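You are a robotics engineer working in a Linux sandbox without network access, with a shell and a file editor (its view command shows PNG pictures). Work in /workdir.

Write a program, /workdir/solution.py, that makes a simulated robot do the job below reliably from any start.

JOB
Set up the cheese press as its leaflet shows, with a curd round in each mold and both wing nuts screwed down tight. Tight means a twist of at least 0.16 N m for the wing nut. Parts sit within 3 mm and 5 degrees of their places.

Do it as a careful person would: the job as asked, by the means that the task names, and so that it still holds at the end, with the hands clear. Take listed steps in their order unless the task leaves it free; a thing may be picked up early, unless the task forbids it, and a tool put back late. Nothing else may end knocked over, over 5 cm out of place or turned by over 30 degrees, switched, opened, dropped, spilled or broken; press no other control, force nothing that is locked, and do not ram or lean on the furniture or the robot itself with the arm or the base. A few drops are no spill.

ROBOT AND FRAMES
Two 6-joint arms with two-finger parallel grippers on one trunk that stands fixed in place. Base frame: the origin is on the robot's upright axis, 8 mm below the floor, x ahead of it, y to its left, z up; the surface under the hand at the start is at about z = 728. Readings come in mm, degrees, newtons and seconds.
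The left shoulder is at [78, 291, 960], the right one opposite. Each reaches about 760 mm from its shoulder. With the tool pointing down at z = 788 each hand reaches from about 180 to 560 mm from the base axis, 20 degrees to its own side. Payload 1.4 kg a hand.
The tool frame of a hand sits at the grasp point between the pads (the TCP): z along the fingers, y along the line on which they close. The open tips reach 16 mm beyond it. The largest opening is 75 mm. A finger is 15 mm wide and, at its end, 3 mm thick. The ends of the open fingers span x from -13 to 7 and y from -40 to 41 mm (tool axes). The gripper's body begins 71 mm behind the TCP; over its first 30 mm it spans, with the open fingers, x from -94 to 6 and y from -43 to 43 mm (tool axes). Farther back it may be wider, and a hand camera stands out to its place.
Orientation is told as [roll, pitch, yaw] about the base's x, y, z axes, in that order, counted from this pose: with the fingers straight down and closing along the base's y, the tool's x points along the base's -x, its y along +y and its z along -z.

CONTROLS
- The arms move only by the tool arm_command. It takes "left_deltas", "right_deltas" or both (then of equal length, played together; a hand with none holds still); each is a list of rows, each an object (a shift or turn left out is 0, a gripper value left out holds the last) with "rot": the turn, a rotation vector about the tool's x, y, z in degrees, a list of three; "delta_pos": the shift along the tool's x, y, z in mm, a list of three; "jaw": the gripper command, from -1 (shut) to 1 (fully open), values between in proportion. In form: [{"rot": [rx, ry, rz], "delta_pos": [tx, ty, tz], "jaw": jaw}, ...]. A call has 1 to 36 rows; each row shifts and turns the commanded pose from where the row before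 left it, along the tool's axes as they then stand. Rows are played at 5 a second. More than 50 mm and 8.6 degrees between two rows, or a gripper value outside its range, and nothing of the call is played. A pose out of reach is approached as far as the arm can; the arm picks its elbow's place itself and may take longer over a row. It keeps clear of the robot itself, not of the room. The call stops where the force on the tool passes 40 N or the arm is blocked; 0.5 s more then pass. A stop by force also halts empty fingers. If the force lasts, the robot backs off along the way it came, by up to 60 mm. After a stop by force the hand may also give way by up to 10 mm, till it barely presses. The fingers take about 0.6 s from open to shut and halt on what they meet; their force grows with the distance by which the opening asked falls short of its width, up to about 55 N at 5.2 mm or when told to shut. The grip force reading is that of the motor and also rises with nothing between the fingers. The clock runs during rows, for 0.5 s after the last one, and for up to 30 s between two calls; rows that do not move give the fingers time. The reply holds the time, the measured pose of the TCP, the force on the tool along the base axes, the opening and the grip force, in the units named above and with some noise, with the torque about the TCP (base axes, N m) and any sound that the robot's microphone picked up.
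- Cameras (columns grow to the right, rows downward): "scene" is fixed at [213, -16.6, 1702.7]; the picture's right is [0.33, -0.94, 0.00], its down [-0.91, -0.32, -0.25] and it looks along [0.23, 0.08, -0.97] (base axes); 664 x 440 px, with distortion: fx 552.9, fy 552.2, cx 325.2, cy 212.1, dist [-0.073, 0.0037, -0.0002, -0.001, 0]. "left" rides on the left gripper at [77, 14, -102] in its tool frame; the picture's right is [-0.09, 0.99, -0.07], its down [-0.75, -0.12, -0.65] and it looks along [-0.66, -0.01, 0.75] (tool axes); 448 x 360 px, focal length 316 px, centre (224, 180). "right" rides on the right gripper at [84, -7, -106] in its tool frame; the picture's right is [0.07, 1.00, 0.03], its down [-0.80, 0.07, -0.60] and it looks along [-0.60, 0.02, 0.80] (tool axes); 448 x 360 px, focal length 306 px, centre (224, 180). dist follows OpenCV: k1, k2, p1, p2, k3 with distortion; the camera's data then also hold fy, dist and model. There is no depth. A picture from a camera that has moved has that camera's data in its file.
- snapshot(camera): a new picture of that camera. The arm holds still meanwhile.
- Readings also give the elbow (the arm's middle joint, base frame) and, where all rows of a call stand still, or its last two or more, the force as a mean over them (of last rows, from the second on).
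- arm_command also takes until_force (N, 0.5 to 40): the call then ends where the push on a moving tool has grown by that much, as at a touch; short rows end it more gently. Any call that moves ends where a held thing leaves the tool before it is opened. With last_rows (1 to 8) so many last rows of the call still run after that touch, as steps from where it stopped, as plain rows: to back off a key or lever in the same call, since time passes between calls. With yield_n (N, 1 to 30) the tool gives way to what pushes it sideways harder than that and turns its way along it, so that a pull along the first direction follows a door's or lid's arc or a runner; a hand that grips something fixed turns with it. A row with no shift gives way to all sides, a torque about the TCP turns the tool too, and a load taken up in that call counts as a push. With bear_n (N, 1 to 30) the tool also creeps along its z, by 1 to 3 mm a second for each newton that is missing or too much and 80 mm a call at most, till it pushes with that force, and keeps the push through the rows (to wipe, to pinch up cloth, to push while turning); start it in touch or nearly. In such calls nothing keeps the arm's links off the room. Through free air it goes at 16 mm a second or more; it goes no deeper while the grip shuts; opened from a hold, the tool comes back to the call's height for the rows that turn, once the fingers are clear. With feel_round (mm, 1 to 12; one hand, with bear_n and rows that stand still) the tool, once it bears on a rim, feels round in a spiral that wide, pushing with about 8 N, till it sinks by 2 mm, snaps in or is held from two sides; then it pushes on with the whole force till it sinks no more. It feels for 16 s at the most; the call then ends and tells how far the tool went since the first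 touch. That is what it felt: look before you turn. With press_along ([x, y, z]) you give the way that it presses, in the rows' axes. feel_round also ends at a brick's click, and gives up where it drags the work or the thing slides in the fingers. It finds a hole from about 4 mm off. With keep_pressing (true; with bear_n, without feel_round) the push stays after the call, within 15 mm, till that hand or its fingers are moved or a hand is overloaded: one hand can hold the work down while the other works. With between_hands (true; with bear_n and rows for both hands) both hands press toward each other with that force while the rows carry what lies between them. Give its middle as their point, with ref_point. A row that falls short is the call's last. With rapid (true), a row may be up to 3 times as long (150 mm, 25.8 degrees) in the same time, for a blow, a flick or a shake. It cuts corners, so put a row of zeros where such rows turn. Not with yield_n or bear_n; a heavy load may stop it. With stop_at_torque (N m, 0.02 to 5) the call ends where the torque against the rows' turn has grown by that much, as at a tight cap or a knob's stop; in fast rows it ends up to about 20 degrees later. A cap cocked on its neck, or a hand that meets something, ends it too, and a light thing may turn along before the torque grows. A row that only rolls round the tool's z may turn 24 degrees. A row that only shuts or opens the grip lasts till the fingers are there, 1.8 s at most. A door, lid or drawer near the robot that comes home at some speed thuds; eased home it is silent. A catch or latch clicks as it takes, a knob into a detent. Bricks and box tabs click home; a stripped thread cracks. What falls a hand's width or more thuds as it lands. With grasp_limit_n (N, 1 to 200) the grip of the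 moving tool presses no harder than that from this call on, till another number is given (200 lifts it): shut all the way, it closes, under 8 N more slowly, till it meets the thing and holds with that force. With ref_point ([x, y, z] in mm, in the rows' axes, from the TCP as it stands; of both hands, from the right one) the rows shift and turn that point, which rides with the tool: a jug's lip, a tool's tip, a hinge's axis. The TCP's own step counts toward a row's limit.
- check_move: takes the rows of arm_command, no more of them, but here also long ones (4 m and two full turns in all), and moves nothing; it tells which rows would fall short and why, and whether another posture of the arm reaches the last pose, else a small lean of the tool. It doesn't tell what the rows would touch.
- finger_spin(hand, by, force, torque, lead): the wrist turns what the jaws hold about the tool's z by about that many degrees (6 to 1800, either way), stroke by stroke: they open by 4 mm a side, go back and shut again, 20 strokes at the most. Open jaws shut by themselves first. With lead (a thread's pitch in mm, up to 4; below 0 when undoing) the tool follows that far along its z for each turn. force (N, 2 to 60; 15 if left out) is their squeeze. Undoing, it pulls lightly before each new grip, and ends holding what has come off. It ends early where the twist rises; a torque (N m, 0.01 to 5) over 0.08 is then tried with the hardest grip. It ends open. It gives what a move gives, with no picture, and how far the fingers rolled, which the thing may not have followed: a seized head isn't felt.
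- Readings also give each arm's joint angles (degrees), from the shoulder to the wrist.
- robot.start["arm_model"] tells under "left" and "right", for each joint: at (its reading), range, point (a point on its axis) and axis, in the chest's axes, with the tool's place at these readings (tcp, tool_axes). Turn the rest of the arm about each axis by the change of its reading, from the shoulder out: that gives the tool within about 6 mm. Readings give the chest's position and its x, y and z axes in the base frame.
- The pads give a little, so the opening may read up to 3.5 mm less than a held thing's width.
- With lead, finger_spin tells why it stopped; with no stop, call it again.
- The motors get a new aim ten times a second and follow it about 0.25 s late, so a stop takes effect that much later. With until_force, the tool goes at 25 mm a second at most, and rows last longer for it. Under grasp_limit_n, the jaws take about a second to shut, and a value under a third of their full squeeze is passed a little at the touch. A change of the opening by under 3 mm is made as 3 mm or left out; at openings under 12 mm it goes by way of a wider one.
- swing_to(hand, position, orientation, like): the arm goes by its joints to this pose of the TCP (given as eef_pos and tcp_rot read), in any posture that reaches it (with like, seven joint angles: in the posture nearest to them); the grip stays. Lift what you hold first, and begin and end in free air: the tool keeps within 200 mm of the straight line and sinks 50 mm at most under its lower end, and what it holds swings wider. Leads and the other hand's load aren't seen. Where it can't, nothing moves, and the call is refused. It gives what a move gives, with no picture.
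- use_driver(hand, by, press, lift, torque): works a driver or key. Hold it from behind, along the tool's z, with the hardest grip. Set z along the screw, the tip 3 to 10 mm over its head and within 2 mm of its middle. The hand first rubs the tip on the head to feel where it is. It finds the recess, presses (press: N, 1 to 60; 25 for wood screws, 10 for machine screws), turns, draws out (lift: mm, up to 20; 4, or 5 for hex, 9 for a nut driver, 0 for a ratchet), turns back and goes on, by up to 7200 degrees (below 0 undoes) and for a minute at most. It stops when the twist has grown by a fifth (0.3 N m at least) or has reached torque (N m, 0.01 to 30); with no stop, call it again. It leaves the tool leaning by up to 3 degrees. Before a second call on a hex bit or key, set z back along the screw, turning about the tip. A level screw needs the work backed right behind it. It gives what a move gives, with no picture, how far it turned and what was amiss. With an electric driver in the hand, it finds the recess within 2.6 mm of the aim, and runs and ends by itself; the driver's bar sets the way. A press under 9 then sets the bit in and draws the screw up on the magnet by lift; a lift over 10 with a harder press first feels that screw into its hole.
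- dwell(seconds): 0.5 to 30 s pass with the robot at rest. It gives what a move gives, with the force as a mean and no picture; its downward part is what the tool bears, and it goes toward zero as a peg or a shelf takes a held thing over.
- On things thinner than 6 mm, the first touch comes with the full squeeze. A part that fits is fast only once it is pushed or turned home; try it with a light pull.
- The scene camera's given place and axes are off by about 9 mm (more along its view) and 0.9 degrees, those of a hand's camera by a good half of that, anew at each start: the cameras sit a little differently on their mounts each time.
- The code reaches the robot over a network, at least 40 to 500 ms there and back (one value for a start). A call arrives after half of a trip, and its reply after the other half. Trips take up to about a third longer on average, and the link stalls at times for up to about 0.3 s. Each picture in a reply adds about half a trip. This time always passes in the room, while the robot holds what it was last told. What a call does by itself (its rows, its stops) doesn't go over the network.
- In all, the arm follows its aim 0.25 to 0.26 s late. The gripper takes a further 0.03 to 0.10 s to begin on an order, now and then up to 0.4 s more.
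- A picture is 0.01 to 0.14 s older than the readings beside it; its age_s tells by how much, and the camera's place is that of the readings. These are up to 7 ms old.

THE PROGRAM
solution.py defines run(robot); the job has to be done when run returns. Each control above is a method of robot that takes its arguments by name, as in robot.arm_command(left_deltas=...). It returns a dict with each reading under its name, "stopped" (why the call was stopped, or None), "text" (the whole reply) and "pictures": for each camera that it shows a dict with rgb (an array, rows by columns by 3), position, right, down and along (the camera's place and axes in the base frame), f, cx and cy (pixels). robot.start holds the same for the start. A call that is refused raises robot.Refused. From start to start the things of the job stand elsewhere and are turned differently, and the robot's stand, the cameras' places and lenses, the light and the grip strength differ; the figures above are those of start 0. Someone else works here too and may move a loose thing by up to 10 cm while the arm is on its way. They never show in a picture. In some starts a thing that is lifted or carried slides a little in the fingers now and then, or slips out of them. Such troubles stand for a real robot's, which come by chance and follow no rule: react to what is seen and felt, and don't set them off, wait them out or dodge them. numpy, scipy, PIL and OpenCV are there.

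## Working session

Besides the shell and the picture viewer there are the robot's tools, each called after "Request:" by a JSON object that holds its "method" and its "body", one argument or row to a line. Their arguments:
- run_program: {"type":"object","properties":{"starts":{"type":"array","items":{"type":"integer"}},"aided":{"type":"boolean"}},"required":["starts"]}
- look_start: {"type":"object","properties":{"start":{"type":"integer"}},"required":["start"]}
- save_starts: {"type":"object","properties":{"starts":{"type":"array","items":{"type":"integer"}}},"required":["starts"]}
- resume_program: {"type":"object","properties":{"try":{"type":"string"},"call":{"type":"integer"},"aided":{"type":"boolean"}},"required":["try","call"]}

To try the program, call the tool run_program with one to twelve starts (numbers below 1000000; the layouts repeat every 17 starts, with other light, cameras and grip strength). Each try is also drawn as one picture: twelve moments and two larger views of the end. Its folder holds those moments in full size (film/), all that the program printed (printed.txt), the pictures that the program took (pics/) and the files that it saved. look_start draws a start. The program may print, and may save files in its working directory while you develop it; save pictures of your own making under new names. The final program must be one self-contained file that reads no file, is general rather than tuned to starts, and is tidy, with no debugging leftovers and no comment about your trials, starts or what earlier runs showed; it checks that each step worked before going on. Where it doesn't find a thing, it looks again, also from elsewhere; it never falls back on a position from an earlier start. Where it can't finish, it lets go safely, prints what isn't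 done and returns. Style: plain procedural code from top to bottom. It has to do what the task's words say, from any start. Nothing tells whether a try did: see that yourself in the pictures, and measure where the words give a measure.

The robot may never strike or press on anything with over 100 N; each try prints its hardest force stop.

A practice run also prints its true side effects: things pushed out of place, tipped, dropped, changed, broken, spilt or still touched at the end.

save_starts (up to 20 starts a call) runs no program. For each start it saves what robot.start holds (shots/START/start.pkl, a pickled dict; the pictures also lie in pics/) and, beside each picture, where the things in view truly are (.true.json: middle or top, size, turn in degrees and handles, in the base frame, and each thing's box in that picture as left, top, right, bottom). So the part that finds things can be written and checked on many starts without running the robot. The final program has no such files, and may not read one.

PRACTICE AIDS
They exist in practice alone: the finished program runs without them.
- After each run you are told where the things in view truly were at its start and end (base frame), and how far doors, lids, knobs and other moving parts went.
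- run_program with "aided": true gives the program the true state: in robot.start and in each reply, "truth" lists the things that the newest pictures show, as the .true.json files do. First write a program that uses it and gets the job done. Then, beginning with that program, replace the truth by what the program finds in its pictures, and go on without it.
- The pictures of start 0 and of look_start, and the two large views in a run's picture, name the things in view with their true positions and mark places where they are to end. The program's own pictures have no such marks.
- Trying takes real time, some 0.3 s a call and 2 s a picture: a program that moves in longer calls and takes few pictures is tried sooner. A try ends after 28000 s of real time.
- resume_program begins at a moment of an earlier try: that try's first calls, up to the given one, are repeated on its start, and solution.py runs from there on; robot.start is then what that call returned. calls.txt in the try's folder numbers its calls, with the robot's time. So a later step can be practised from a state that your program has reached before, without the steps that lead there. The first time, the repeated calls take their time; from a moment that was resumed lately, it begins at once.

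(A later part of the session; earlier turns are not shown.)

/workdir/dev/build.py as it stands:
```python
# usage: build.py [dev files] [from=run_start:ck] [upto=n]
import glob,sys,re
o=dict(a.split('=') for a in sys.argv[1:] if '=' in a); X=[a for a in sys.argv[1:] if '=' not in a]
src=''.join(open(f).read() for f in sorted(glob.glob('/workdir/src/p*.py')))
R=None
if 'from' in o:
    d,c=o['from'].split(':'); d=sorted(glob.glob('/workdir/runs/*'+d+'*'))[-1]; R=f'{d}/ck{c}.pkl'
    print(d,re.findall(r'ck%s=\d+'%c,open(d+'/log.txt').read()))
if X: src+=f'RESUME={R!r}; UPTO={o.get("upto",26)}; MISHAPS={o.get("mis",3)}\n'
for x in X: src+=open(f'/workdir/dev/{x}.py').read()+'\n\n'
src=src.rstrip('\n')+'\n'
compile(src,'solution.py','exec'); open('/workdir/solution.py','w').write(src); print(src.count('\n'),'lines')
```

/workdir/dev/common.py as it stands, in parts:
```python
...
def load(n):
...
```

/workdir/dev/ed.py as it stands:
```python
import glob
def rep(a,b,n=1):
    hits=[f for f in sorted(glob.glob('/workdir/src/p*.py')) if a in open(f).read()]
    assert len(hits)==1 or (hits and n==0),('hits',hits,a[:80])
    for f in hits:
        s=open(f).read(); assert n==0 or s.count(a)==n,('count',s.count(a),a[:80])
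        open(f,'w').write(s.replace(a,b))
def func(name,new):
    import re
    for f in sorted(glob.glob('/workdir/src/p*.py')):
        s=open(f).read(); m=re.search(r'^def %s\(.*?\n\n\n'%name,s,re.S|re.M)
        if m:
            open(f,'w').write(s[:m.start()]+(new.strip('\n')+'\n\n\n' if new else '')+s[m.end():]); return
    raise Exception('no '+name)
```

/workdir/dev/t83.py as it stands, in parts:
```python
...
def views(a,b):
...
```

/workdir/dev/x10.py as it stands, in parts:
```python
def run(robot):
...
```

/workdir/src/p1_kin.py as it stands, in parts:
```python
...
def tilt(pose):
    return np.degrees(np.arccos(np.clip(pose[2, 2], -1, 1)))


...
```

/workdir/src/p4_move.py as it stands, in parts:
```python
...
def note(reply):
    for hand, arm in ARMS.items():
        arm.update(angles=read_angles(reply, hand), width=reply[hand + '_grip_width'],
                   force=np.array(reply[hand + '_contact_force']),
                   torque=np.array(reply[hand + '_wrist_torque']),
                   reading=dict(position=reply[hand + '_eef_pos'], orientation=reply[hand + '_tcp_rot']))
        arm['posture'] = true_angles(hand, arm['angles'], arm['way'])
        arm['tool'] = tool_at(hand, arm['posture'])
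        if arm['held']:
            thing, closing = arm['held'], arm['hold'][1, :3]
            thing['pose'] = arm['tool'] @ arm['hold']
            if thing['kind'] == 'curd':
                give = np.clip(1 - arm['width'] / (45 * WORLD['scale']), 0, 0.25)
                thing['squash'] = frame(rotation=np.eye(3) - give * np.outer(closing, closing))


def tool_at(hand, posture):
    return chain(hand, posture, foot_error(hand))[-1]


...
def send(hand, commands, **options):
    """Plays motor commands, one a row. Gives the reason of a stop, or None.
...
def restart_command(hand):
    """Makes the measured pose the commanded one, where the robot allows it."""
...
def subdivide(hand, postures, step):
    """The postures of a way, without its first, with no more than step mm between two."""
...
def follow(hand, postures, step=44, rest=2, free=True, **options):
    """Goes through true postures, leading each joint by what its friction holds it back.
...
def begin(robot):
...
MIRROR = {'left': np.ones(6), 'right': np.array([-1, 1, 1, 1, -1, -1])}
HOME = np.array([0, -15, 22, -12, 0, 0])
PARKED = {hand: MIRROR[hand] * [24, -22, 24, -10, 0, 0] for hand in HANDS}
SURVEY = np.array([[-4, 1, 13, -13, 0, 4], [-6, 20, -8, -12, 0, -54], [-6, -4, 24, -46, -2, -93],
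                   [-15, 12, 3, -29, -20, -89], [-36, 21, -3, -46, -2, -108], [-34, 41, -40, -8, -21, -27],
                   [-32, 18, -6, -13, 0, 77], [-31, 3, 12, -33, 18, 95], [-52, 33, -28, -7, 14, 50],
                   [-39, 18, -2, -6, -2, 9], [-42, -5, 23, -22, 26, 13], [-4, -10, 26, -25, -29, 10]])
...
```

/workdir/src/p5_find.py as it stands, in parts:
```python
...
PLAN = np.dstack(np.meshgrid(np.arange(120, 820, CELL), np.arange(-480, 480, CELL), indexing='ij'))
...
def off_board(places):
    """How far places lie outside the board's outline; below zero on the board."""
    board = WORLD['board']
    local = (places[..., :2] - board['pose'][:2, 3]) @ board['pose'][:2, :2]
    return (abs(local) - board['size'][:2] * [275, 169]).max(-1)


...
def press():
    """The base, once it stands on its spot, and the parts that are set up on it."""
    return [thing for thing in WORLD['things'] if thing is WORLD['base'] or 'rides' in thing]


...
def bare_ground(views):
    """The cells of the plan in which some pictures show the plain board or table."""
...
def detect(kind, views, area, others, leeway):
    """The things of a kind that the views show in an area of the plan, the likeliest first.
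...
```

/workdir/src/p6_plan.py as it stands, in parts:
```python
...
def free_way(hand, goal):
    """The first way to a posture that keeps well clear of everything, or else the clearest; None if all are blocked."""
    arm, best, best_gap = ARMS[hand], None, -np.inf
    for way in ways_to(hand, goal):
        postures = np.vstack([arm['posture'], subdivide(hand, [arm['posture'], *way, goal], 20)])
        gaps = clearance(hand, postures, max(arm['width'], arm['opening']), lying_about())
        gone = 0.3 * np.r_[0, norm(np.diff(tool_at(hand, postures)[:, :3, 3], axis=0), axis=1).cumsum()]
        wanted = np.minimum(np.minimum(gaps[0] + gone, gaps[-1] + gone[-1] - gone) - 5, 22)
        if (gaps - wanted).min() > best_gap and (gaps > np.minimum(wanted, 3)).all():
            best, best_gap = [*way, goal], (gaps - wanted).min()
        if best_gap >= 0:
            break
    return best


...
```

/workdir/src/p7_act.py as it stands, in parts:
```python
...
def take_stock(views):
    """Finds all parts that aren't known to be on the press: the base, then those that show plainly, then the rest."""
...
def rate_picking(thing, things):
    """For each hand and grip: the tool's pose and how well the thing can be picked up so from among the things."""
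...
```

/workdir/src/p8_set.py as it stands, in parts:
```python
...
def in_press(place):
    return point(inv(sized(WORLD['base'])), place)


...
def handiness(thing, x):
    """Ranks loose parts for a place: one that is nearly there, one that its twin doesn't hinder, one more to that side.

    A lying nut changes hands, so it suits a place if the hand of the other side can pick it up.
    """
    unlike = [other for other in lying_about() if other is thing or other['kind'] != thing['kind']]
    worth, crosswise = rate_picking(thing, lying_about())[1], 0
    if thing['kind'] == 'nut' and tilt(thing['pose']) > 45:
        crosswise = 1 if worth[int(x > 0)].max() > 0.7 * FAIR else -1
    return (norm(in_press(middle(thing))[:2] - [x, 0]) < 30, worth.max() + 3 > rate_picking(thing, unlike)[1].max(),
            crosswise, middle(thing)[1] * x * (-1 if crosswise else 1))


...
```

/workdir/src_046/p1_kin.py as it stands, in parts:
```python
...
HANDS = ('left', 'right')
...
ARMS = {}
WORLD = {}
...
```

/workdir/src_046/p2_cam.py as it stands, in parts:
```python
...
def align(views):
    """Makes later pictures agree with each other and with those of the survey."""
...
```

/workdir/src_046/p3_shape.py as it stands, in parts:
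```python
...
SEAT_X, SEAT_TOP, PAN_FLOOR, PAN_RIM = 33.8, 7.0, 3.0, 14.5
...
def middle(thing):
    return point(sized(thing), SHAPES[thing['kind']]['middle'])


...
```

View /workdir/dev/v.png

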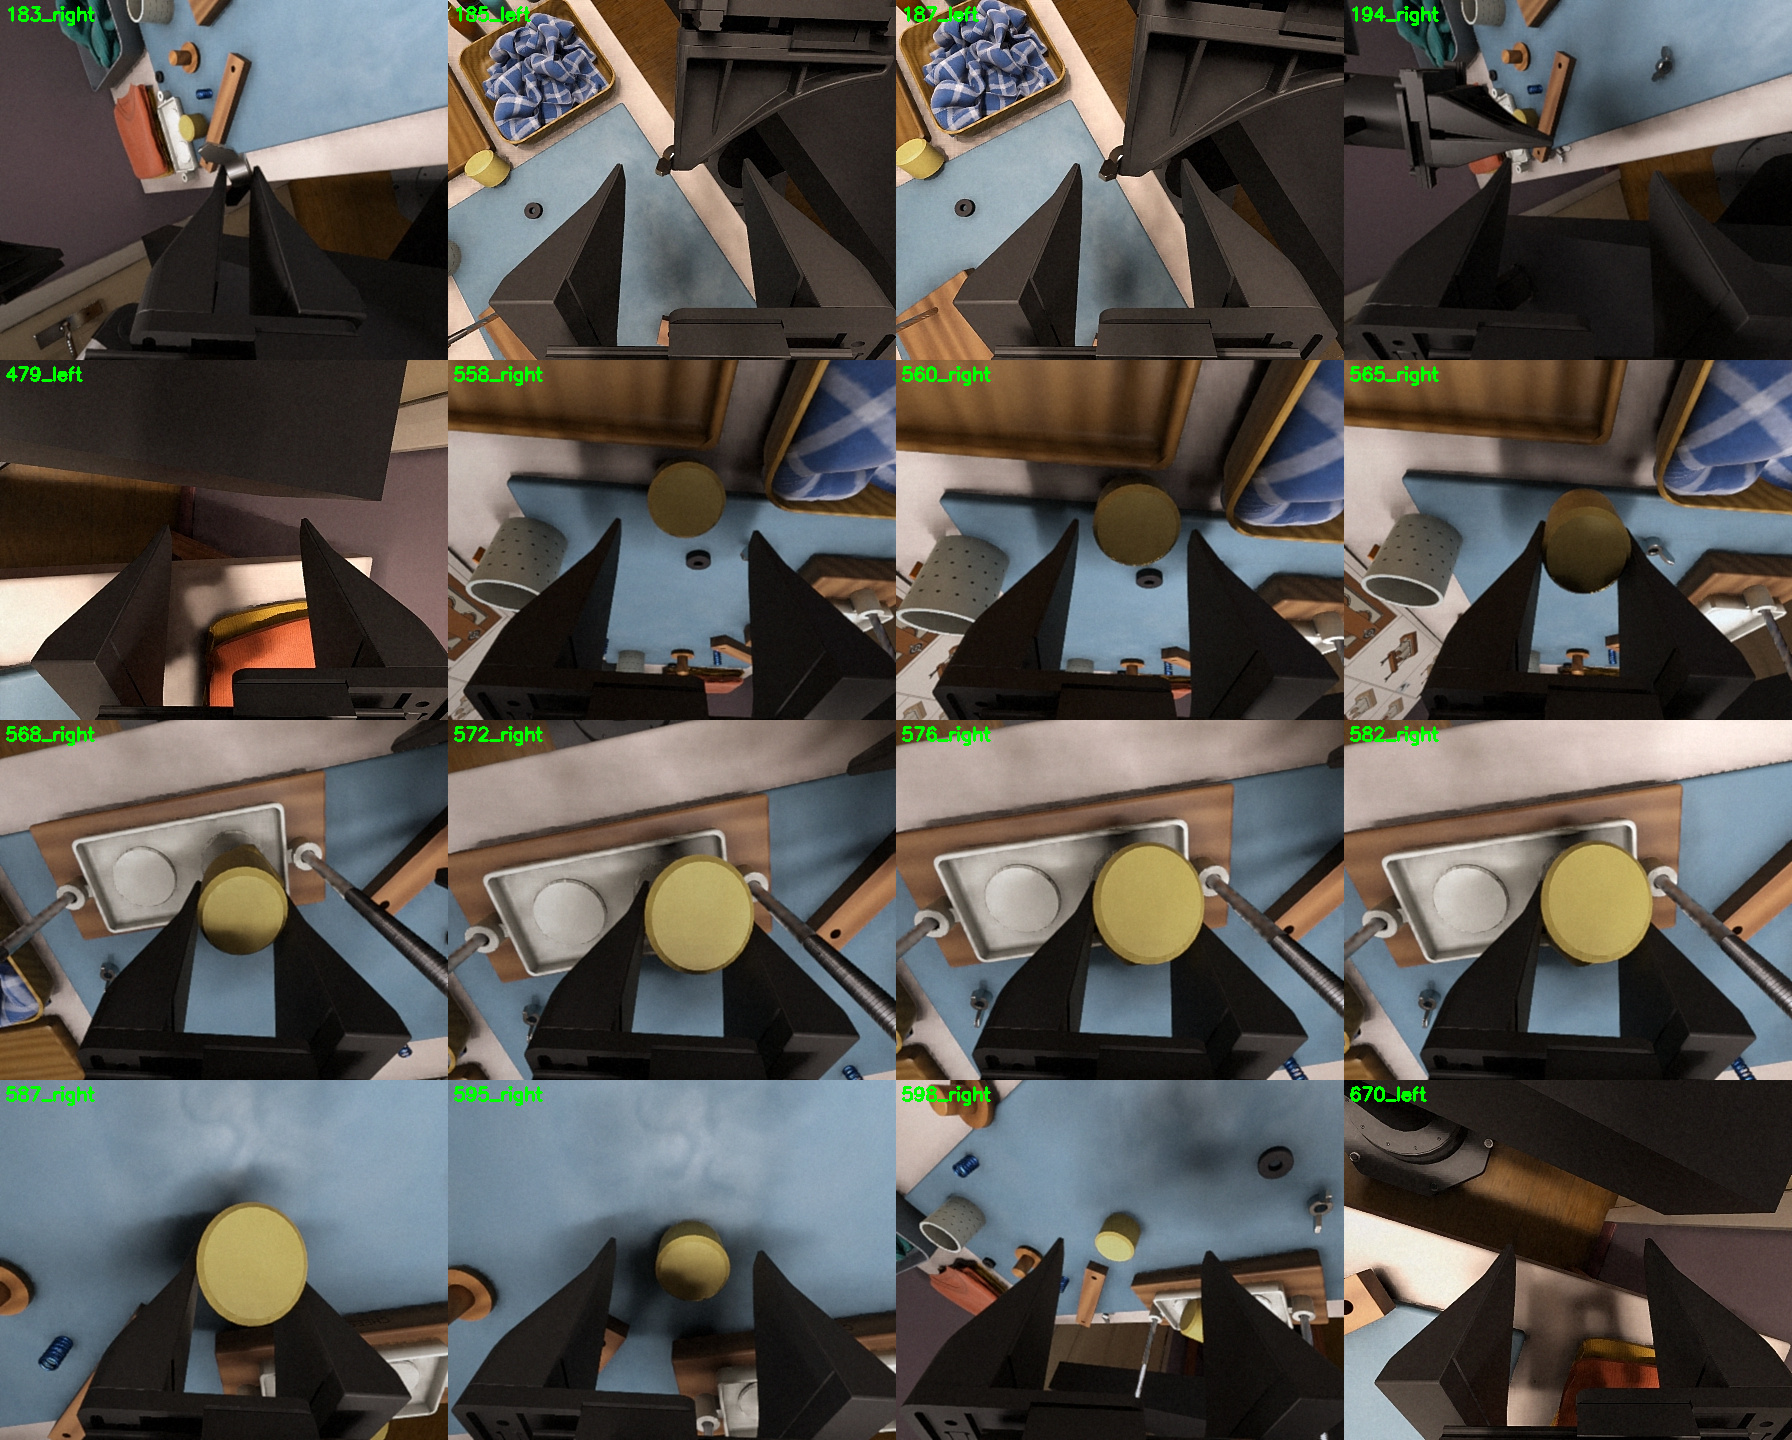

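```bash
nproc; uptime; ps aux --sort=-%cpu | head -10 | cut -c1-160; free -g; cat /sys/fs/cgroup/cpu.max 2>/dev/null; env | grep -i thread
```

```text
2
 15:26:38 up 1 day,  3:16,  0 users,  load average: 5.21, 3.05, 1.41
USER       PID %CPU %MEM    VSZ   RSS TTY      STAT START   TIME COMMAND
root         1  0.5  0.3  67264 14684 ?        S<Ll Jan04   8:11 /process_api --firecracker-init --addr 0.0.0.0:2024 --max-ws-buffer-size 32768 --block-local-co
root     13771  0.2  0.0      0     0 ?        I    15:06   0:03 [kdamond.0]
               total        used        free      shared  buff/cache   available
Mem:               3           2           0           0           0           0
Swap:              0           0           0
```

```bash
kill -- -$(cat /tmp/bash_jobs.1000/34049167568f/pid); sleep 1; cd /workdir/dev; cat > t85.py <<'E'
from t83 import *
import cProfile,pstats
A,W=pickle.load(open('cache/u220.pkl','rb')); ARMS.update(A); WORLD.update(W)
t=time.time(); V=views(418,465); print('views',time.time()-t)
t=time.time(); align(V); print('align',time.time()-t)
t=time.time(); bare=bare_ground(V); area=(off_board(PLAN)<110)&(bare<.8); print('bare',time.time()-t)
cProfile.run("T=detect('curd',V,area,press(),1)",'/tmp/p'); pstats.Stats('/tmp/p').sort_stats('cumtime').print_stats(10)
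for t in T[:3]: print(in_press(middle(t)),tilt(t['pose']),t['worth'],t['rough'],t['colour'])
E
time python t85.py 2>&1 | cut -c1-150
```

```text
views 0.44271302223205566
align 4.361837863922119
bare 0.3619110584259033
Tue Jan  5 15:28:04 2027    /tmp/p

         471096 function calls in 1.978 seconds

   Ordered by: cumulative time
   List reduced from 229 to 10 due to restriction <10>

   ncalls  tottime  percall  cumtime  percall filename:lineno(function)
        1    0.000    0.000    1.978    1.978 {built-in method builtins.exec}
        1    0.000    0.000    1.978    1.978 <string>:1(<module>)
        1    0.008    0.008    1.978    1.978 /workdir/src/p5_find.py:224(detect)
       23    0.008    0.000    1.159    0.050 /workdir/src/p5_find.py:176(guesses)
      397    0.260    0.001    1.054    0.003 /workdir/src/p5_find.py:149(match_shifts)
       20    0.120    0.006    0.471    0.024 /workdir/src/p3_shape.py:216(fit)
     2382    0.096    0.000    0.405    0.000 /workdir/src/p5_find.py:135(edge_maps)
      457    0.071    0.000    0.384    0.001 /workdir/src/p3_shape.py:153(visible_edges)
     4142    0.008    0.000    0.184    0.000 /workdir/src/p1_kin.py:51(dot)


[-174.04 -176.85   13.5 ] 27.661737383814113 0.543640500344674 0.5519762378053616 0.8066298640045613
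[38.13 -9.7  57.05] 89.32438054326967 0.46308129394810027 0.36555332281650643 0.8940081406802068
[ 259.09 -125.24   20.49] 98.97513302237493 0.23852795211762454 0.21483632575633915 0.6436724356205563bash: kill: (-14029) - No such process

real	0m7.869s
user	0m7.466s
sys	0m0.648s
```

```bash
tail -n +17 /tmp/bash_jobs.1000/34049167568f/stdout | cut -c1-190; cat /tmp/bash_jobs.1000/34049167568f/stderr
```

```text
(402, 408)
  curd 1.5 [38. -9. 57.] t90 w0.43 r0.25 c0.99 | [22. 30. 61.] t2 w0.24 r0.25 c0.65 | [-68. -13.  65.] t85 w0.19 r0.23 c0.52
  curd 1.8 [38. -9. 57.] t90 w0.43 r0.25 c1.00 | [-83. -31.  53.] t30 w0.26 r0.24 c0.66 | [22. 29. 63.] t3 w0.25 r0.26 c0.80
(418, 465)
  curd 1 [-174. -177.   14.] t28 w0.54 r0.55 c0.81 | [ 38. -10.  57.] t89 w0.46 r0.37 c0.89 | [ 259. -125.   20.] t99 w0.24 r0.21 c0.64
  curd 1.8 [-174. -177.   13.] t28 w0.54 r0.55 c0.99 | [ 38. -10.  57.] t89 w0.48 r0.40 c0.99 | [  -5. -370.   11.] t33 w0.40 r0.42 c0.87
  mold 1 [-62.  30.  68.] t84 w0.27 r0.29 c0.58
  mold 1.8 [-62.  30.  68.] t84 w0.28 r0.28 c0.84
  follower 1 [-89.  32.  41.] t112 w0.16 r0.20 c0.40
  follower 1.8 [-95.  24.  44.] t115 w0.21 r0.22 c0.66
  spring 1 
  spring 1.8 [57. 27. 46.] t80 w0.19 r0.25 c0.22
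  washer 1 [ 84.   0. 176.] t5 w0.04 r0.02 c0.31
  washer 1.8 [-78.  -6.  53.] t9 w0.23 r0.24 c0.71
  nut 1 [-60. -31.  47.] t82 w0.25 r0.26 c0.85
  nut 1.8 [ 63. -26.  51.] t32 w0.27 r0.26 c0.71
  bar 1 [-75.  37.  36.] t16 w0.20 r0.28 c0.33
  bar 1.8 [-62.  49.  41.] t83 w0.35 r0.36 c0.80
(497, 543)
  curd 1 [-174. -177.   13.] t28 w0.55 r0.55 c0.81 | [ 38. -10.  56.] t90 w0.47 r0.38 c0.94 | [ 147. -311.   15.] t26 w0.25 r0.30 c0.47
  curd 1.8 [-174. -177.   13.] t28 w0.54 r0.53 c0.99 | [441. 167.  10.] t88 w0.39 r0.38 c0.91 | [  -6. -369.   11.] t32 w0.38 r0.38 c0.88
  mold 1 [57. 33. 67.] t89 w0.23 r0.26 c0.56
  mold 1.8 [95. 32. 54.] t86 w0.26 r0.27 c0.73
  follower 1 
  follower 1.8 [40. -3. 72.] t33 w0.23 r0.26 c0.81
  spring 1 
  spring 1.8 [-82.   5.  61.] t19 w0.19 r0.30 c0.27
  washer 1 
  washer 1.8 [-79.   4.  52.] t20 w0.23 r0.23 c0.74
  nut 1 [-66.  27.  47.] t85 w0.25 r0.25 c0.81
  nut 1.8 [-20. -31.  54.] t26 w0.27 r0.28 c0.98
  bar 1 [-73.  40.  35.] t3 w0.16 r0.23 c0.31
  bar 1.8 [62. 50. 41.] t81 w0.36 r0.33 c0.75
(610, 656)
  curd 1 [  76. -130.   18.] t1 w0.69 r0.66 c0.59 | [ 14. -13.  56.] t89 w0.46 r0.36 c0.93 | [ 137. -313.    5.] t15 w0.25 r0.27 c0.60
  curd 1.8 [  76. -130.   18.] t1 w0.71 r0.69 c0.97 | [ 14. -13.  56.] t89 w0.48 r0.37 c1.00 | [405. 163.  10.] t89 w0.45 r0.41 c0.89
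  mold 1 [-63.  31.  72.] t87 w0.24 r0.26 c0.63
  mold 1.8 [94. 31. 53.] t88 w0.24 r0.23 c0.76
  follower 1 
  follower 1.8 [-80.  22.  41.] t105 w0.22 r0.21 c0.73
  spring 1 
  spring 1.8 [77.  2. 54.] t98 w0.19 r0.28 c0.24
  washer 1 
  washer 1.8 [ 51. -24.  53.] t42 w0.25 r0.26 c0.72
  nut 1 [-65.  26.  45.] t84 w0.27 r0.26 c0.84
  nut 1.8 [-42. -31.  52.] t27 w0.27 r0.30 c0.98
  bar 1 [91. 42. 42.] t103 w0.17 r0.23 c0.29
  bar 1.8 [13. 50. 41.] t90 w0.36 r0.33 c0.88
(1402, 1448)
  curd 1 [ 46. -12.  53.] t0 w0.58 r0.49 c0.71 | [-31. -13.  56.] t88 w0.47 r0.39 c0.93 | [ 261. -127.   15.] t10 w0.24 r0.22 c0.66
  curd 1.8 [ 46. -12.  53.] t0 w0.59 r0.51 c0.97 | [-31. -13.  56.] t88 w0.47 r0.39 c1.00 | [  -6. -370.   11.] t33 w0.39 r0.38 c0.87
  mold 1 [35. 35. 69.] t85 w0.25 r0.23 c0.62
  mold 1.8 [-94.  32.  53.] t88 w0.26 r0.25 c0.76
  follower 1 [87. 30. 39.] t115 w0.17 r0.19 c0.47
  follower 1.8 [-16.  49.  40.] t113 w0.21 r0.22 c0.71
  spring 1 
  spring 1.8 [61. 25. 44.] t89 w0.22 r0.37 c0.24
  washer 1 
  washer 1.8 [62. 24. 48.] t44 w0.28 r0.25 c0.75
  nut 1 [-63.  26.  46.] t85 w0.27 r0.25 c0.87
  nut 1.8 [ -6. -42.  34.] t16 w0.29 r0.32 c0.75
  bar 1 [-76.  40.  36.] t4 w0.20 r0.25 c0.35
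  bar 1.8 [-8. 50. 40.] t90 w0.41 r0.44 c0.89
(1487, 1534)
  curd 1 [46. -9. 57.] t89 w0.49 r0.41 c0.84 | [-31. -13.  55.] t89 w0.45 r0.36 c0.92 | [ 137. -314.    5.] t15 w0.26 r0.27 c0.62
  curd 1.8 [46. -9. 57.] t89 w0.50 r0.43 c0.99 | [ 264. -122.   16.] t23 w0.37 r0.39 c0.96 | [ 422. -309.   13.] t35 w0.32 r0.37 c0.55
  mold 1 [-36.  33.  69.] t89 w0.26 r0.28 c0.67
  mold 1.8 [-36.  33.  69.] t89 w0.26 r0.28 c0.85
  follower 1 [-83.  31.  44.] t105 w0.15 r0.18 c0.42
  follower 1.8 [-34. -11.  65.] t15 w0.24 r0.26 c0.81
  spring 1 
  spring 1.8 [59. 26. 47.] t84 w0.19 r0.34 c0.22
  washer 1 
  washer 1.8 [61. 24. 45.] t29 w0.25 r0.24 c0.75
  nut 1 [-64.  27.  46.] t84 w0.27 r0.25 c0.84
  nut 1.8 [ 23. -34.  51.] t25 w0.30 r0.30 c0.90
  bar 1 [80. 47. 40.] t85 w0.18 r0.26 c0.34
  bar 1.8 [-22.  24.  48.] t14 w0.25 r0.25 c0.65
(759, 765)
  curd 1.5 
  curd 1.8 
(1471, 1477)
  curd 1.5 [-29. -13.  58.] t3 w0.26 r0.25 c0.99 | [53. -3. 59.] t1 w0.23 r0.26 c0.96 | [-48.  29.  63.] t91 w0.21 r0.21 c0.71
  curd 1.8 [-29. -13.  58.] t3 w0.26 r0.25 c1.00 | [53. -3. 59.] t1 w0.23 r0.26 c0.98 | [-70. -28.  65.] t16 w0.22 r0.23 c0.70

real	7m7.770s
user	7m2.165s
sys	0m2.887s

real	3m42.687s
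user	6m56.598s
sys	0m9.481s
```

View /workdir/dev/v.png

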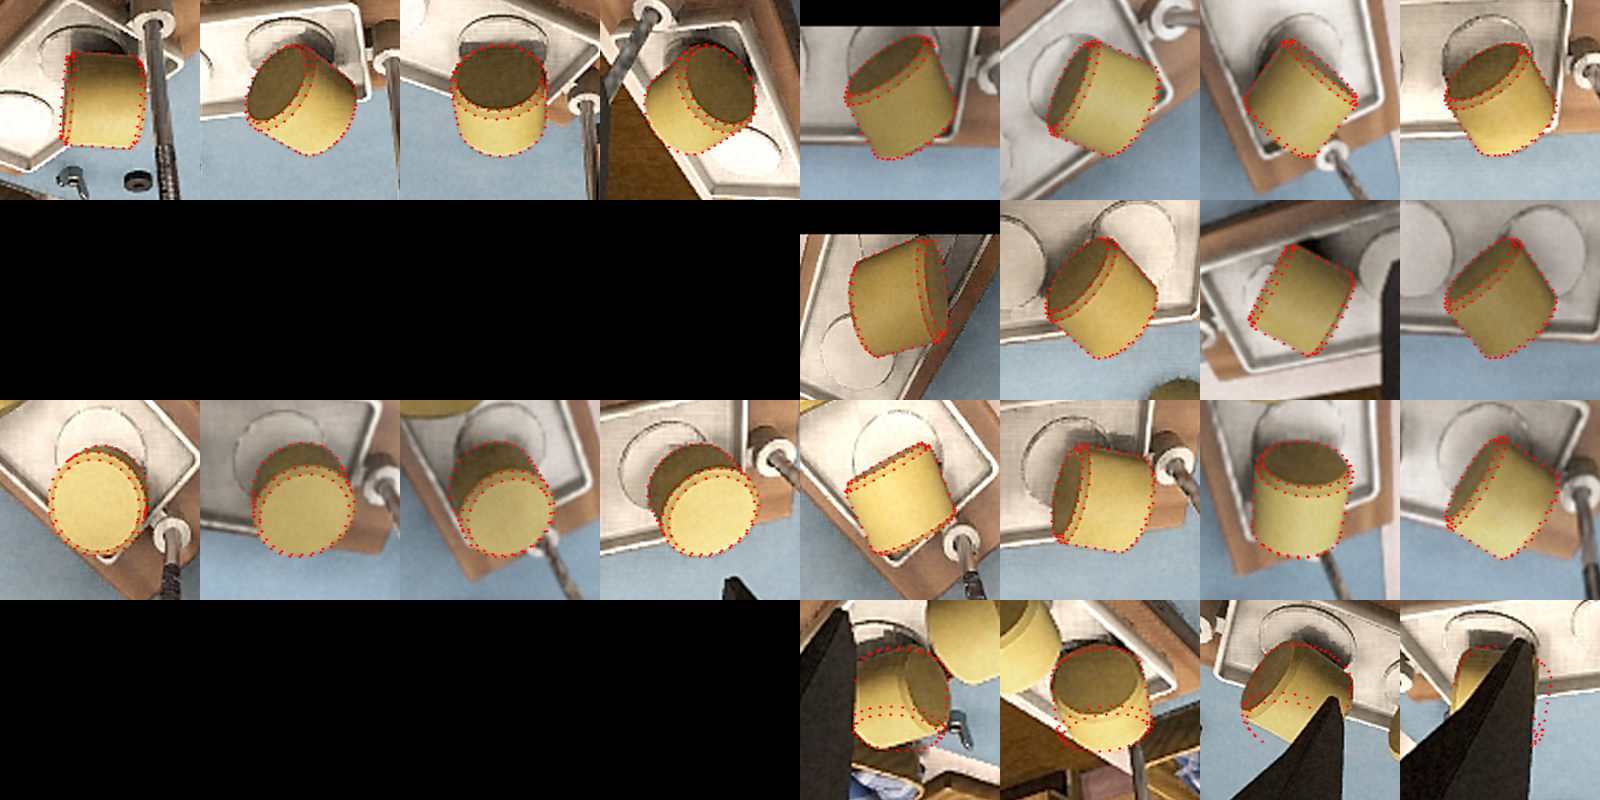

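```bash
cd /workdir/dev; cat > e21.py <<'E'
from ed import *
rep("""reading=dict(position=reply[hand + '_eef_pos'], orientation=reply[hand + '_tcp_rot']))
""","""reading=dict(position=reply[hand + '_eef_pos'], orientation=reply[hand + '_tcp_rot'],
                                like=reply[hand + '_joint angles']))
""")
rep("""    return (norm(in_press(middle(thing))[:2] - [x, 0]) < 30, worth.max() + 3 > rate_picking(thing, unlike)[1].max(),
""","""    nearly_there = norm(in_press(middle(thing))[:2] - [x, 0]) < (50 if abs(x) == SEAT_X else 30)
    return (nearly_there, worth.max() + 3 > rate_picking(thing, unlike)[1].max(),
""")
E
python e21.py; grep -B1 swing ../runs/048_start220/calls.txt | head -6
cat > t86.py <<'E'
from t83 import *
for name,ab in (('220a',(418,465)),('220b',(1487,1534))):
    A,W=pickle.load(open('cache/u220.pkl','rb')); ARMS.update(A); WORLD.update(W)
    t=time.time(); V=views(*ab); align(V); take_stock(V); print(time.time()-t,' '.join(t['kind'][:3]+str(int(100*t.get('worth',0))) for t in WORLD['things']))
    for h in HANDS: ARMS[h].update(angles=PARKED[h]*1.,posture=PARKED[h]*1.,tool=tool_at(h,PARKED[h]*1.))
    pickle.dump((ARMS,WORLD),open(f'cache/p{name}.pkl','wb'))
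E
python t86.py; (timeout 400 python dry.py 220a v | cut -c1-150 | head -24) & (timeout 400 python dry.py 220b v | cut -c1-150 > /tmp/b.txt); wait; head -24 /tmp/b.txt; tail -2 /tmp/b.txt
```

```text
11 19.8 s dwell
12 20.7 s swing_to
--
17 29.2 s dwell
18 30.0 s swing_to
--
41.87449812889099 bas45 pan0 bar76 cur54 cur46 mol63 mol61 fol73 fol60 spr62 spr58 was67 was61 nut51 nut46
43.39081883430481 bas45 pan0 bar74 cur48 cur44 mol61 mol60 fol74 fol59 spr64 spr61 was69 was62 nut48 nut44
220a
   direct -8.8
   curd [336.74  37.46 787.81] tilt 89 right 13 -8.8 [ 0.8   0.5  -0.33] 
   goal right -2.1 [327.17  33.13 801.01]
   direct -7.8
   curd [ 502.5  -171.68  744.28] tilt 28 right 34 -7.8 [ 0.01  0.46 -0.89] 
   goal right -1.6 [327.34 -33.61 764.91]
   direct -3.9
   mold [554.59 293.25 756.46] tilt 1 left 11 -3.9 [-0.01 -0.01 -1.  ] 
   goal left -1.6 [327.14  33.2  761.08]
   direct -10.8
   mold [626.84 -95.83 755.95] tilt 3 right 7 -10.8 [ 0.54  0.32 -0.78] 
   goal right -5.4 [327.33 -33.61 760.95]
   direct -3.2
   follower [451.11 258.22 750.66] tilt 2 left 11 -3.2 [ 0.02  0.01 -1.  ] 
   goal left -1.6 [327.17  33.13 801.01]
   direct -8.4
   follower [642.42 136.8  743.95] tilt 18 left 6 -8.4 [ 0.5  -0.2  -0.84] 
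   goal left -1.6 [327.36 -33.68 800.88]
   direct -7.1
   bar [335.39 217.96 738.88] tilt 1 left 31 -7.1 [ 0.02  0.02 -1.  ] 
   goal left -4.3 [327.28  -0.35 840.68]
   direct -7.4
   spring [385.09 238.7  743.31] tilt 1 left 11 -7.4 [ 0.01 -0.   -1.  ] 
220b
   direct -14.7
   curd [335.64  45.65 788.06] tilt 89 left 7 -10.1 [-0.23 -0.72 -0.65] 
   spots curd left -2 [360. 324.] tipped 0
   FAIL ('curd', 33.8) no free way for the left arm ['set_up', 'stack', 'fetch', 'put_aside', 'put_down', '_travel', 'travel']
   cpu 6 s, motion 13 s, undone 13
   FAIL ('curd', 33.8) no free way for the left arm ['set_up', 'stack', 'fetch', 'put_aside', 'put_down', '_travel', 'travel']
   cpu 6 s, motion 13 s, undone 13
```

```bash
cd /workdir/dev; cat > e22.py <<'E'
from ed import *
rep("""        if (gaps - wanted).min() > best_gap and (gaps > np.minimum(wanted, 3)).all():
""","""        needed = np.minimum(np.minimum(wanted, gaps[0] + gone / 10 - 5), 3)
        if (gaps - wanted).min() > best_gap and (gaps > needed).all():
""")
E
python e22.py; timeout 400 python dry.py 220b v | cut -c1-150 > /tmp/b.txt; head -14 /tmp/b.txt; tail -2 /tmp/b.txt
cat > x10.py <<'E'
def run(robot):
    begin(robot)
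    np.set_printoptions(precision=2,suppress=True)
    for hand in HANDS: follow(hand,[HOME*MIRROR[hand]])
    A=ARMS['left']; home=A['command'].copy(); d=np.array([4,0,0,4,4,4.])
    def go(q,s=15): send('left',np.vstack([subdivide('left',[A['command'],q],s),q,q]))
    def probe(tag):
        go(home+d); go(home); a=A['angles']-home
        go(home-d); go(home); b=A['angles']-home
        print(tag,'mean',(a+b)/2)
    probe('start')
    R=ARMS['right']
    for k in range(4):
        s=send('right',subdivide('right',[R['command'],R['command']+np.array([6,6,0,0,0,0])*(-1)**k],8),until_force=.5)
        probe('after right stop')
    for q in [*SURVEY[[2,4,5,7,10]],PARKED['left']]:
        go(q,40); a=A['angles']; A['adrift']=True; restart_command('left'); print(A['adrift'],A['angles']-a); go(home,40); probe('after left swing')
E
python build.py logf x10
```

```text
220b
   direct -14.7
   curd [335.64  45.65 788.06] tilt 89 left 7 -10.1 [-0.23 -0.72 -0.65] 
   spots curd left -2 [360. 324.] tipped 0
   direct -5.2
   curd [360.   324.   748.85] tilt 0 left 11 -5.2 [ 0.  0. -1.] 
   goal left -1.6 [327.14  33.19 765.04]
   direct -16.4
   curd [339.73 -30.53 785.92] tilt 89 left 15 -13.9 [-0.28 -0.7  -0.66] 
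   spots curd left -4 [312. 348.] tipped 0
   direct -6.0
   curd [312.   348.   748.85] tilt 0 left 11 -6.0 [ 0.  0. -1.] 
   goal left -2.3 [327.34 -33.61 764.91]
   direct -4.1
   goal right -1.6 [327.55 -83.88 897.44]
   cpu 36 s, motion 1289 s, undone 0
2438 lines
```

Request:
{"method": "run_program", "body": {
  "starts": [220],
  "aided": true
}}

```text
start 220: the program ran to its end; ended at 136 s after 68 calls; force stops 0; side effects: none; picture: runs/049_start220/film.png
truly, at the start (base frame, mm): press base middle [536.0, 103.0, 824.0], turned -82.0 degrees; drip pan middle [403.0, 121.0, 750.0], turned 86.0 degrees; pressure bar middle [328.0, 103.0, 748.0], turned 85.0 degrees; curd round middle [345.0, 287.0, 757.0], turned -16.0 degrees; cheese mold middle [556.0, 294.0, 768.0], turned -39.0 degrees; wooden follower middle [454.0, 260.0, 759.0], turned -76.0 degrees; blue spring middle [602.0, 201.0, 752.0], turned -82.0 degrees; thick washer middle [464.0, 371.0, 743.0], turned 133.0 degrees; curd round middle [506.0, -170.0, 753.0], turned -73.0 degrees; cheese mold middle [628.0, -94.0, 768.0], turned -36.0 degrees; wooden follower middle [644.0, 137.0, 754.0], turned 119.0 degrees; blue spring middle [347.0, -18.0, 752.0], turned 36.0 degrees; thick washer middle [328.0, -98.0, 743.0], turned 108.0 degrees; wing nut middle [266.0, 233.0, 735.0], turned -50.0 degrees; wing nut middle [359.0, -101.0, 747.0], turned 78.0 degrees; pepper shaker middle [316.0, -417.0, 756.0], turned -158.0 degrees
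truly, at the end (base frame, mm): press base middle [536.0, 103.0, 824.0], turned -82.0 degrees; drip pan middle [403.0, 121.0, 750.0], turned 86.0 degrees; pressure bar middle [328.0, 103.0, 748.0], turned 85.0 degrees; curd round middle [345.0, 287.0, 757.0], turned -16.0 degrees; cheese mold middle [556.0, 294.0, 768.0], turned -39.0 degrees; wooden follower middle [454.0, 260.0, 759.0], turned -76.0 degrees; blue spring middle [602.0, 201.0, 752.0], turned -82.0 degrees; thick washer middle [464.0, 371.0, 743.0], turned 133.0 degrees; curd round middle [506.0, -170.0, 753.0], turned -73.0 degrees; cheese mold middle [628.0, -94.0, 768.0], turned -36.0 degrees; wooden follower middle [644.0, 137.0, 754.0], turned 119.0 degrees; blue spring middle [347.0, -18.0, 752.0], turned 36.0 degrees; thick washer middle [328.0, -98.0, 743.0], turned 108.0 degrees; wing nut middle [266.0, 233.0, 735.0], turned -50.0 degrees; wing nut middle [359.0, -101.0, 747.0], turned 78.0 degrees; pepper shaker middle [316.0, -417.0, 756.0], turned -158.0 degrees
start mean [-0.31  0.39 -0.49  0.12  0.22  0.44]
after right stop mean [ 0.04  0.34 -0.46  0.04  0.08  0.25]
after right stop mean [ 0.08  0.35 -0.46  0.13  0.12  0.09]
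after right stop mean [ 0.16  0.37 -0.44  0.07  0.   -0.06]
after right stop mean [ 0.02  0.33 -0.44  0.18  0.26  0.14]
False [ 0.09  0.   -0.02 -0.02  0.09 -0.1 ]
after left swing mean [-0.04  0.57  0.84 -0.08 -0.1  -0.01]
False [ 0.08 -0.04  0.03 -0.   -0.08  0.  ]
after left swing mean [ 0.13  0.37 -0.55 -0.03 -0.13 -0.31]
False [ 0.02 -0.06  0.05 -0.01  0.   -0.  ]
after left swing mean [-0.02  0.52 -0.56  0.13 -0.03  0.09]
False [ 0.09  0.01  0.02 -0.19 -0.06  0.1 ]
after left swing mean [-0.14  0.45 -0.43  0.06  0.05  0.24]
False [ 0.01 -0.03 -0.01  0.02  0.01 -0.  ]
after left swing mean [-0.15  0.51  0.33 -0.01 -0.01  0.13]
False [-0.05  0.01 -0.01 -0.03 -0.05 -0.09]
after left swing mean [ 0.26 -0.13  0.7   0.04 -0.15 -0.11]
```

```bash
cd /workdir/dev; python final.py; cp ../solution.py final_050.py; rm -rf ../src_050; cp -r ../src ../src_050; diff final_046.py final_050.py
```

```text
undefined set() long 0
2382 lines
4a5
> import contextlib
673c674,676
<                    torque=np.array(reply[hand + '_wrist_torque']))
---
>                    torque=np.array(reply[hand + '_wrist_torque']),
>                    reading=dict(position=reply[hand + '_eef_pos'], orientation=reply[hand + '_tcp_rot'],
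>                                 like=reply[hand + '_joint angles']))
699c702,705
<     """Plays motor commands, one a row. Gives the reason of a stop, or None."""
---
>     """Plays motor commands, one a row. Gives the reason of a stop, or None.
> 
>     A stop leaves the commanded poses of both arms only roughly known.
>     """
707,712c713,718
<         if reply['stopped']:
<             arm['command'] = arm['angles']
<             return reply['stopped']
<         if 'out of reach' in reply['text']:
<             restart_command(hand, reply)
<             return 'out of reach'
---
>         if reply['stopped'] or 'out of reach' in reply['text']:
>             for either in ARMS.values():
>                 either.update(command=either['angles'], adrift=True)
>             if not reply['stopped']:
>                 restart_command(hand)
>             return reply['stopped'] or 'out of reach'
716,722c722,727
< def restart_command(hand, reply):
<     """Makes the measured pose the commanded one, after a call that left the command unknown."""
<     ARMS[hand]['command'] = read_angles(reply, hand)
<     try:
<         note(WORLD['robot'].swing_to(hand=hand, position=reply[hand + '_eef_pos'],
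<                                      orientation=reply[hand + '_tcp_rot']))
<     except WORLD['robot'].Refused:
---
> def restart_command(hand):
>     """Makes the measured pose the commanded one, where the robot allows it."""
>     arm = ARMS[hand]
>     with contextlib.suppress(WORLD['robot'].Refused):
>         reply = WORLD['robot'].swing_to(hand=hand, **arm['reading'])
>         arm.update(command=arm['angles'], adrift=False, sag=np.zeros(6))
786c791
<                           sag=np.zeros(6), opening=OPENING, held=None, load=0, ahead=[], tried=[],
---
>                           sag=np.zeros(6), opening=OPENING, held=None, load=0, ahead=[], tried=[], adrift=False,
882a888
> BROAD = ('base', 'pan', 'curd', 'follower', 'bar')
913a920,936
> def press():
>     """The base, once it stands on its spot, and the parts that are set up on it."""
>     return [thing for thing in WORLD['things'] if thing is WORLD['base'] or 'rides' in thing]
> 
> 
> def support(places):
>     """The height of what a loose thing would rest on: the press, or else the ground."""
>     heights = ground(places)
>     for part in press():
>         pose = sized(part)
>         local = (places[..., :2] - pose[:2, 3]) @ inv(pose[:2, :2]).T
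>         for piece in SHAPES[part['kind']]['solids'] if part['kind'] in BROAD else ():
>             inside = section_distance(piece['section'], local) < 0
>             heights = np.maximum(heights, inside * point(pose, piece['high'] * Z)[2])
>     return heights
> 
> 
977c1000
<         places = at_height(cells, ground(cells))
---
>         places = at_height(cells, support(cells))
1024c1047
<     points = at_height(PLAN, ground(PLAN) + height)
---
>     points = at_height(PLAN, support(PLAN) + height)
1186c1209,1210
<         if (gaps - wanted).min() > best_gap and (gaps > np.minimum(wanted, 3)).all():
---
>         needed = np.minimum(np.minimum(wanted, gaps[0] + gone / 10 - 5), 3)
>         if (gaps - wanted).min() > best_gap and (gaps > needed).all():
1195,1196c1219,1222
<     ways = (free_way(hand, goal) for goal in goals if np.isfinite(goal).all())
<     arm, way = ARMS[hand], next(filter(None, ways), None)
---
>     arm = ARMS[hand]
>     if arm['adrift'] and not arm['held']:
>         restart_command(hand)
>     way = next(filter(None, (free_way(hand, goal) for goal in goals if np.isfinite(goal).all())), None)
1359c1385
<     known = [thing for thing in WORLD['things'] if 'rides' in thing or thing is WORLD['base']]
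---
>     known = press()
1374c1400
<     place[2] = ground(place) + 10
---
>     place[2] = support(place) + 10
1859,1863d1884
< def press():
<     base = WORLD['base']
<     return [base] + [thing for thing in WORLD['things'] if 'rides' in thing]
< 
< 
2117c2138,2139
<     return (norm(in_press(middle(thing))[:2] - [x, 0]) < 30, worth.max() + 3 > rate_picking(thing, unlike)[1].max(),
---
>     nearly_there = norm(in_press(middle(thing))[:2] - [x, 0]) < (50 if abs(x) == SEAT_X else 30)
>     return (nearly_there, worth.max() + 3 > rate_picking(thing, unlike)[1].max(),
```

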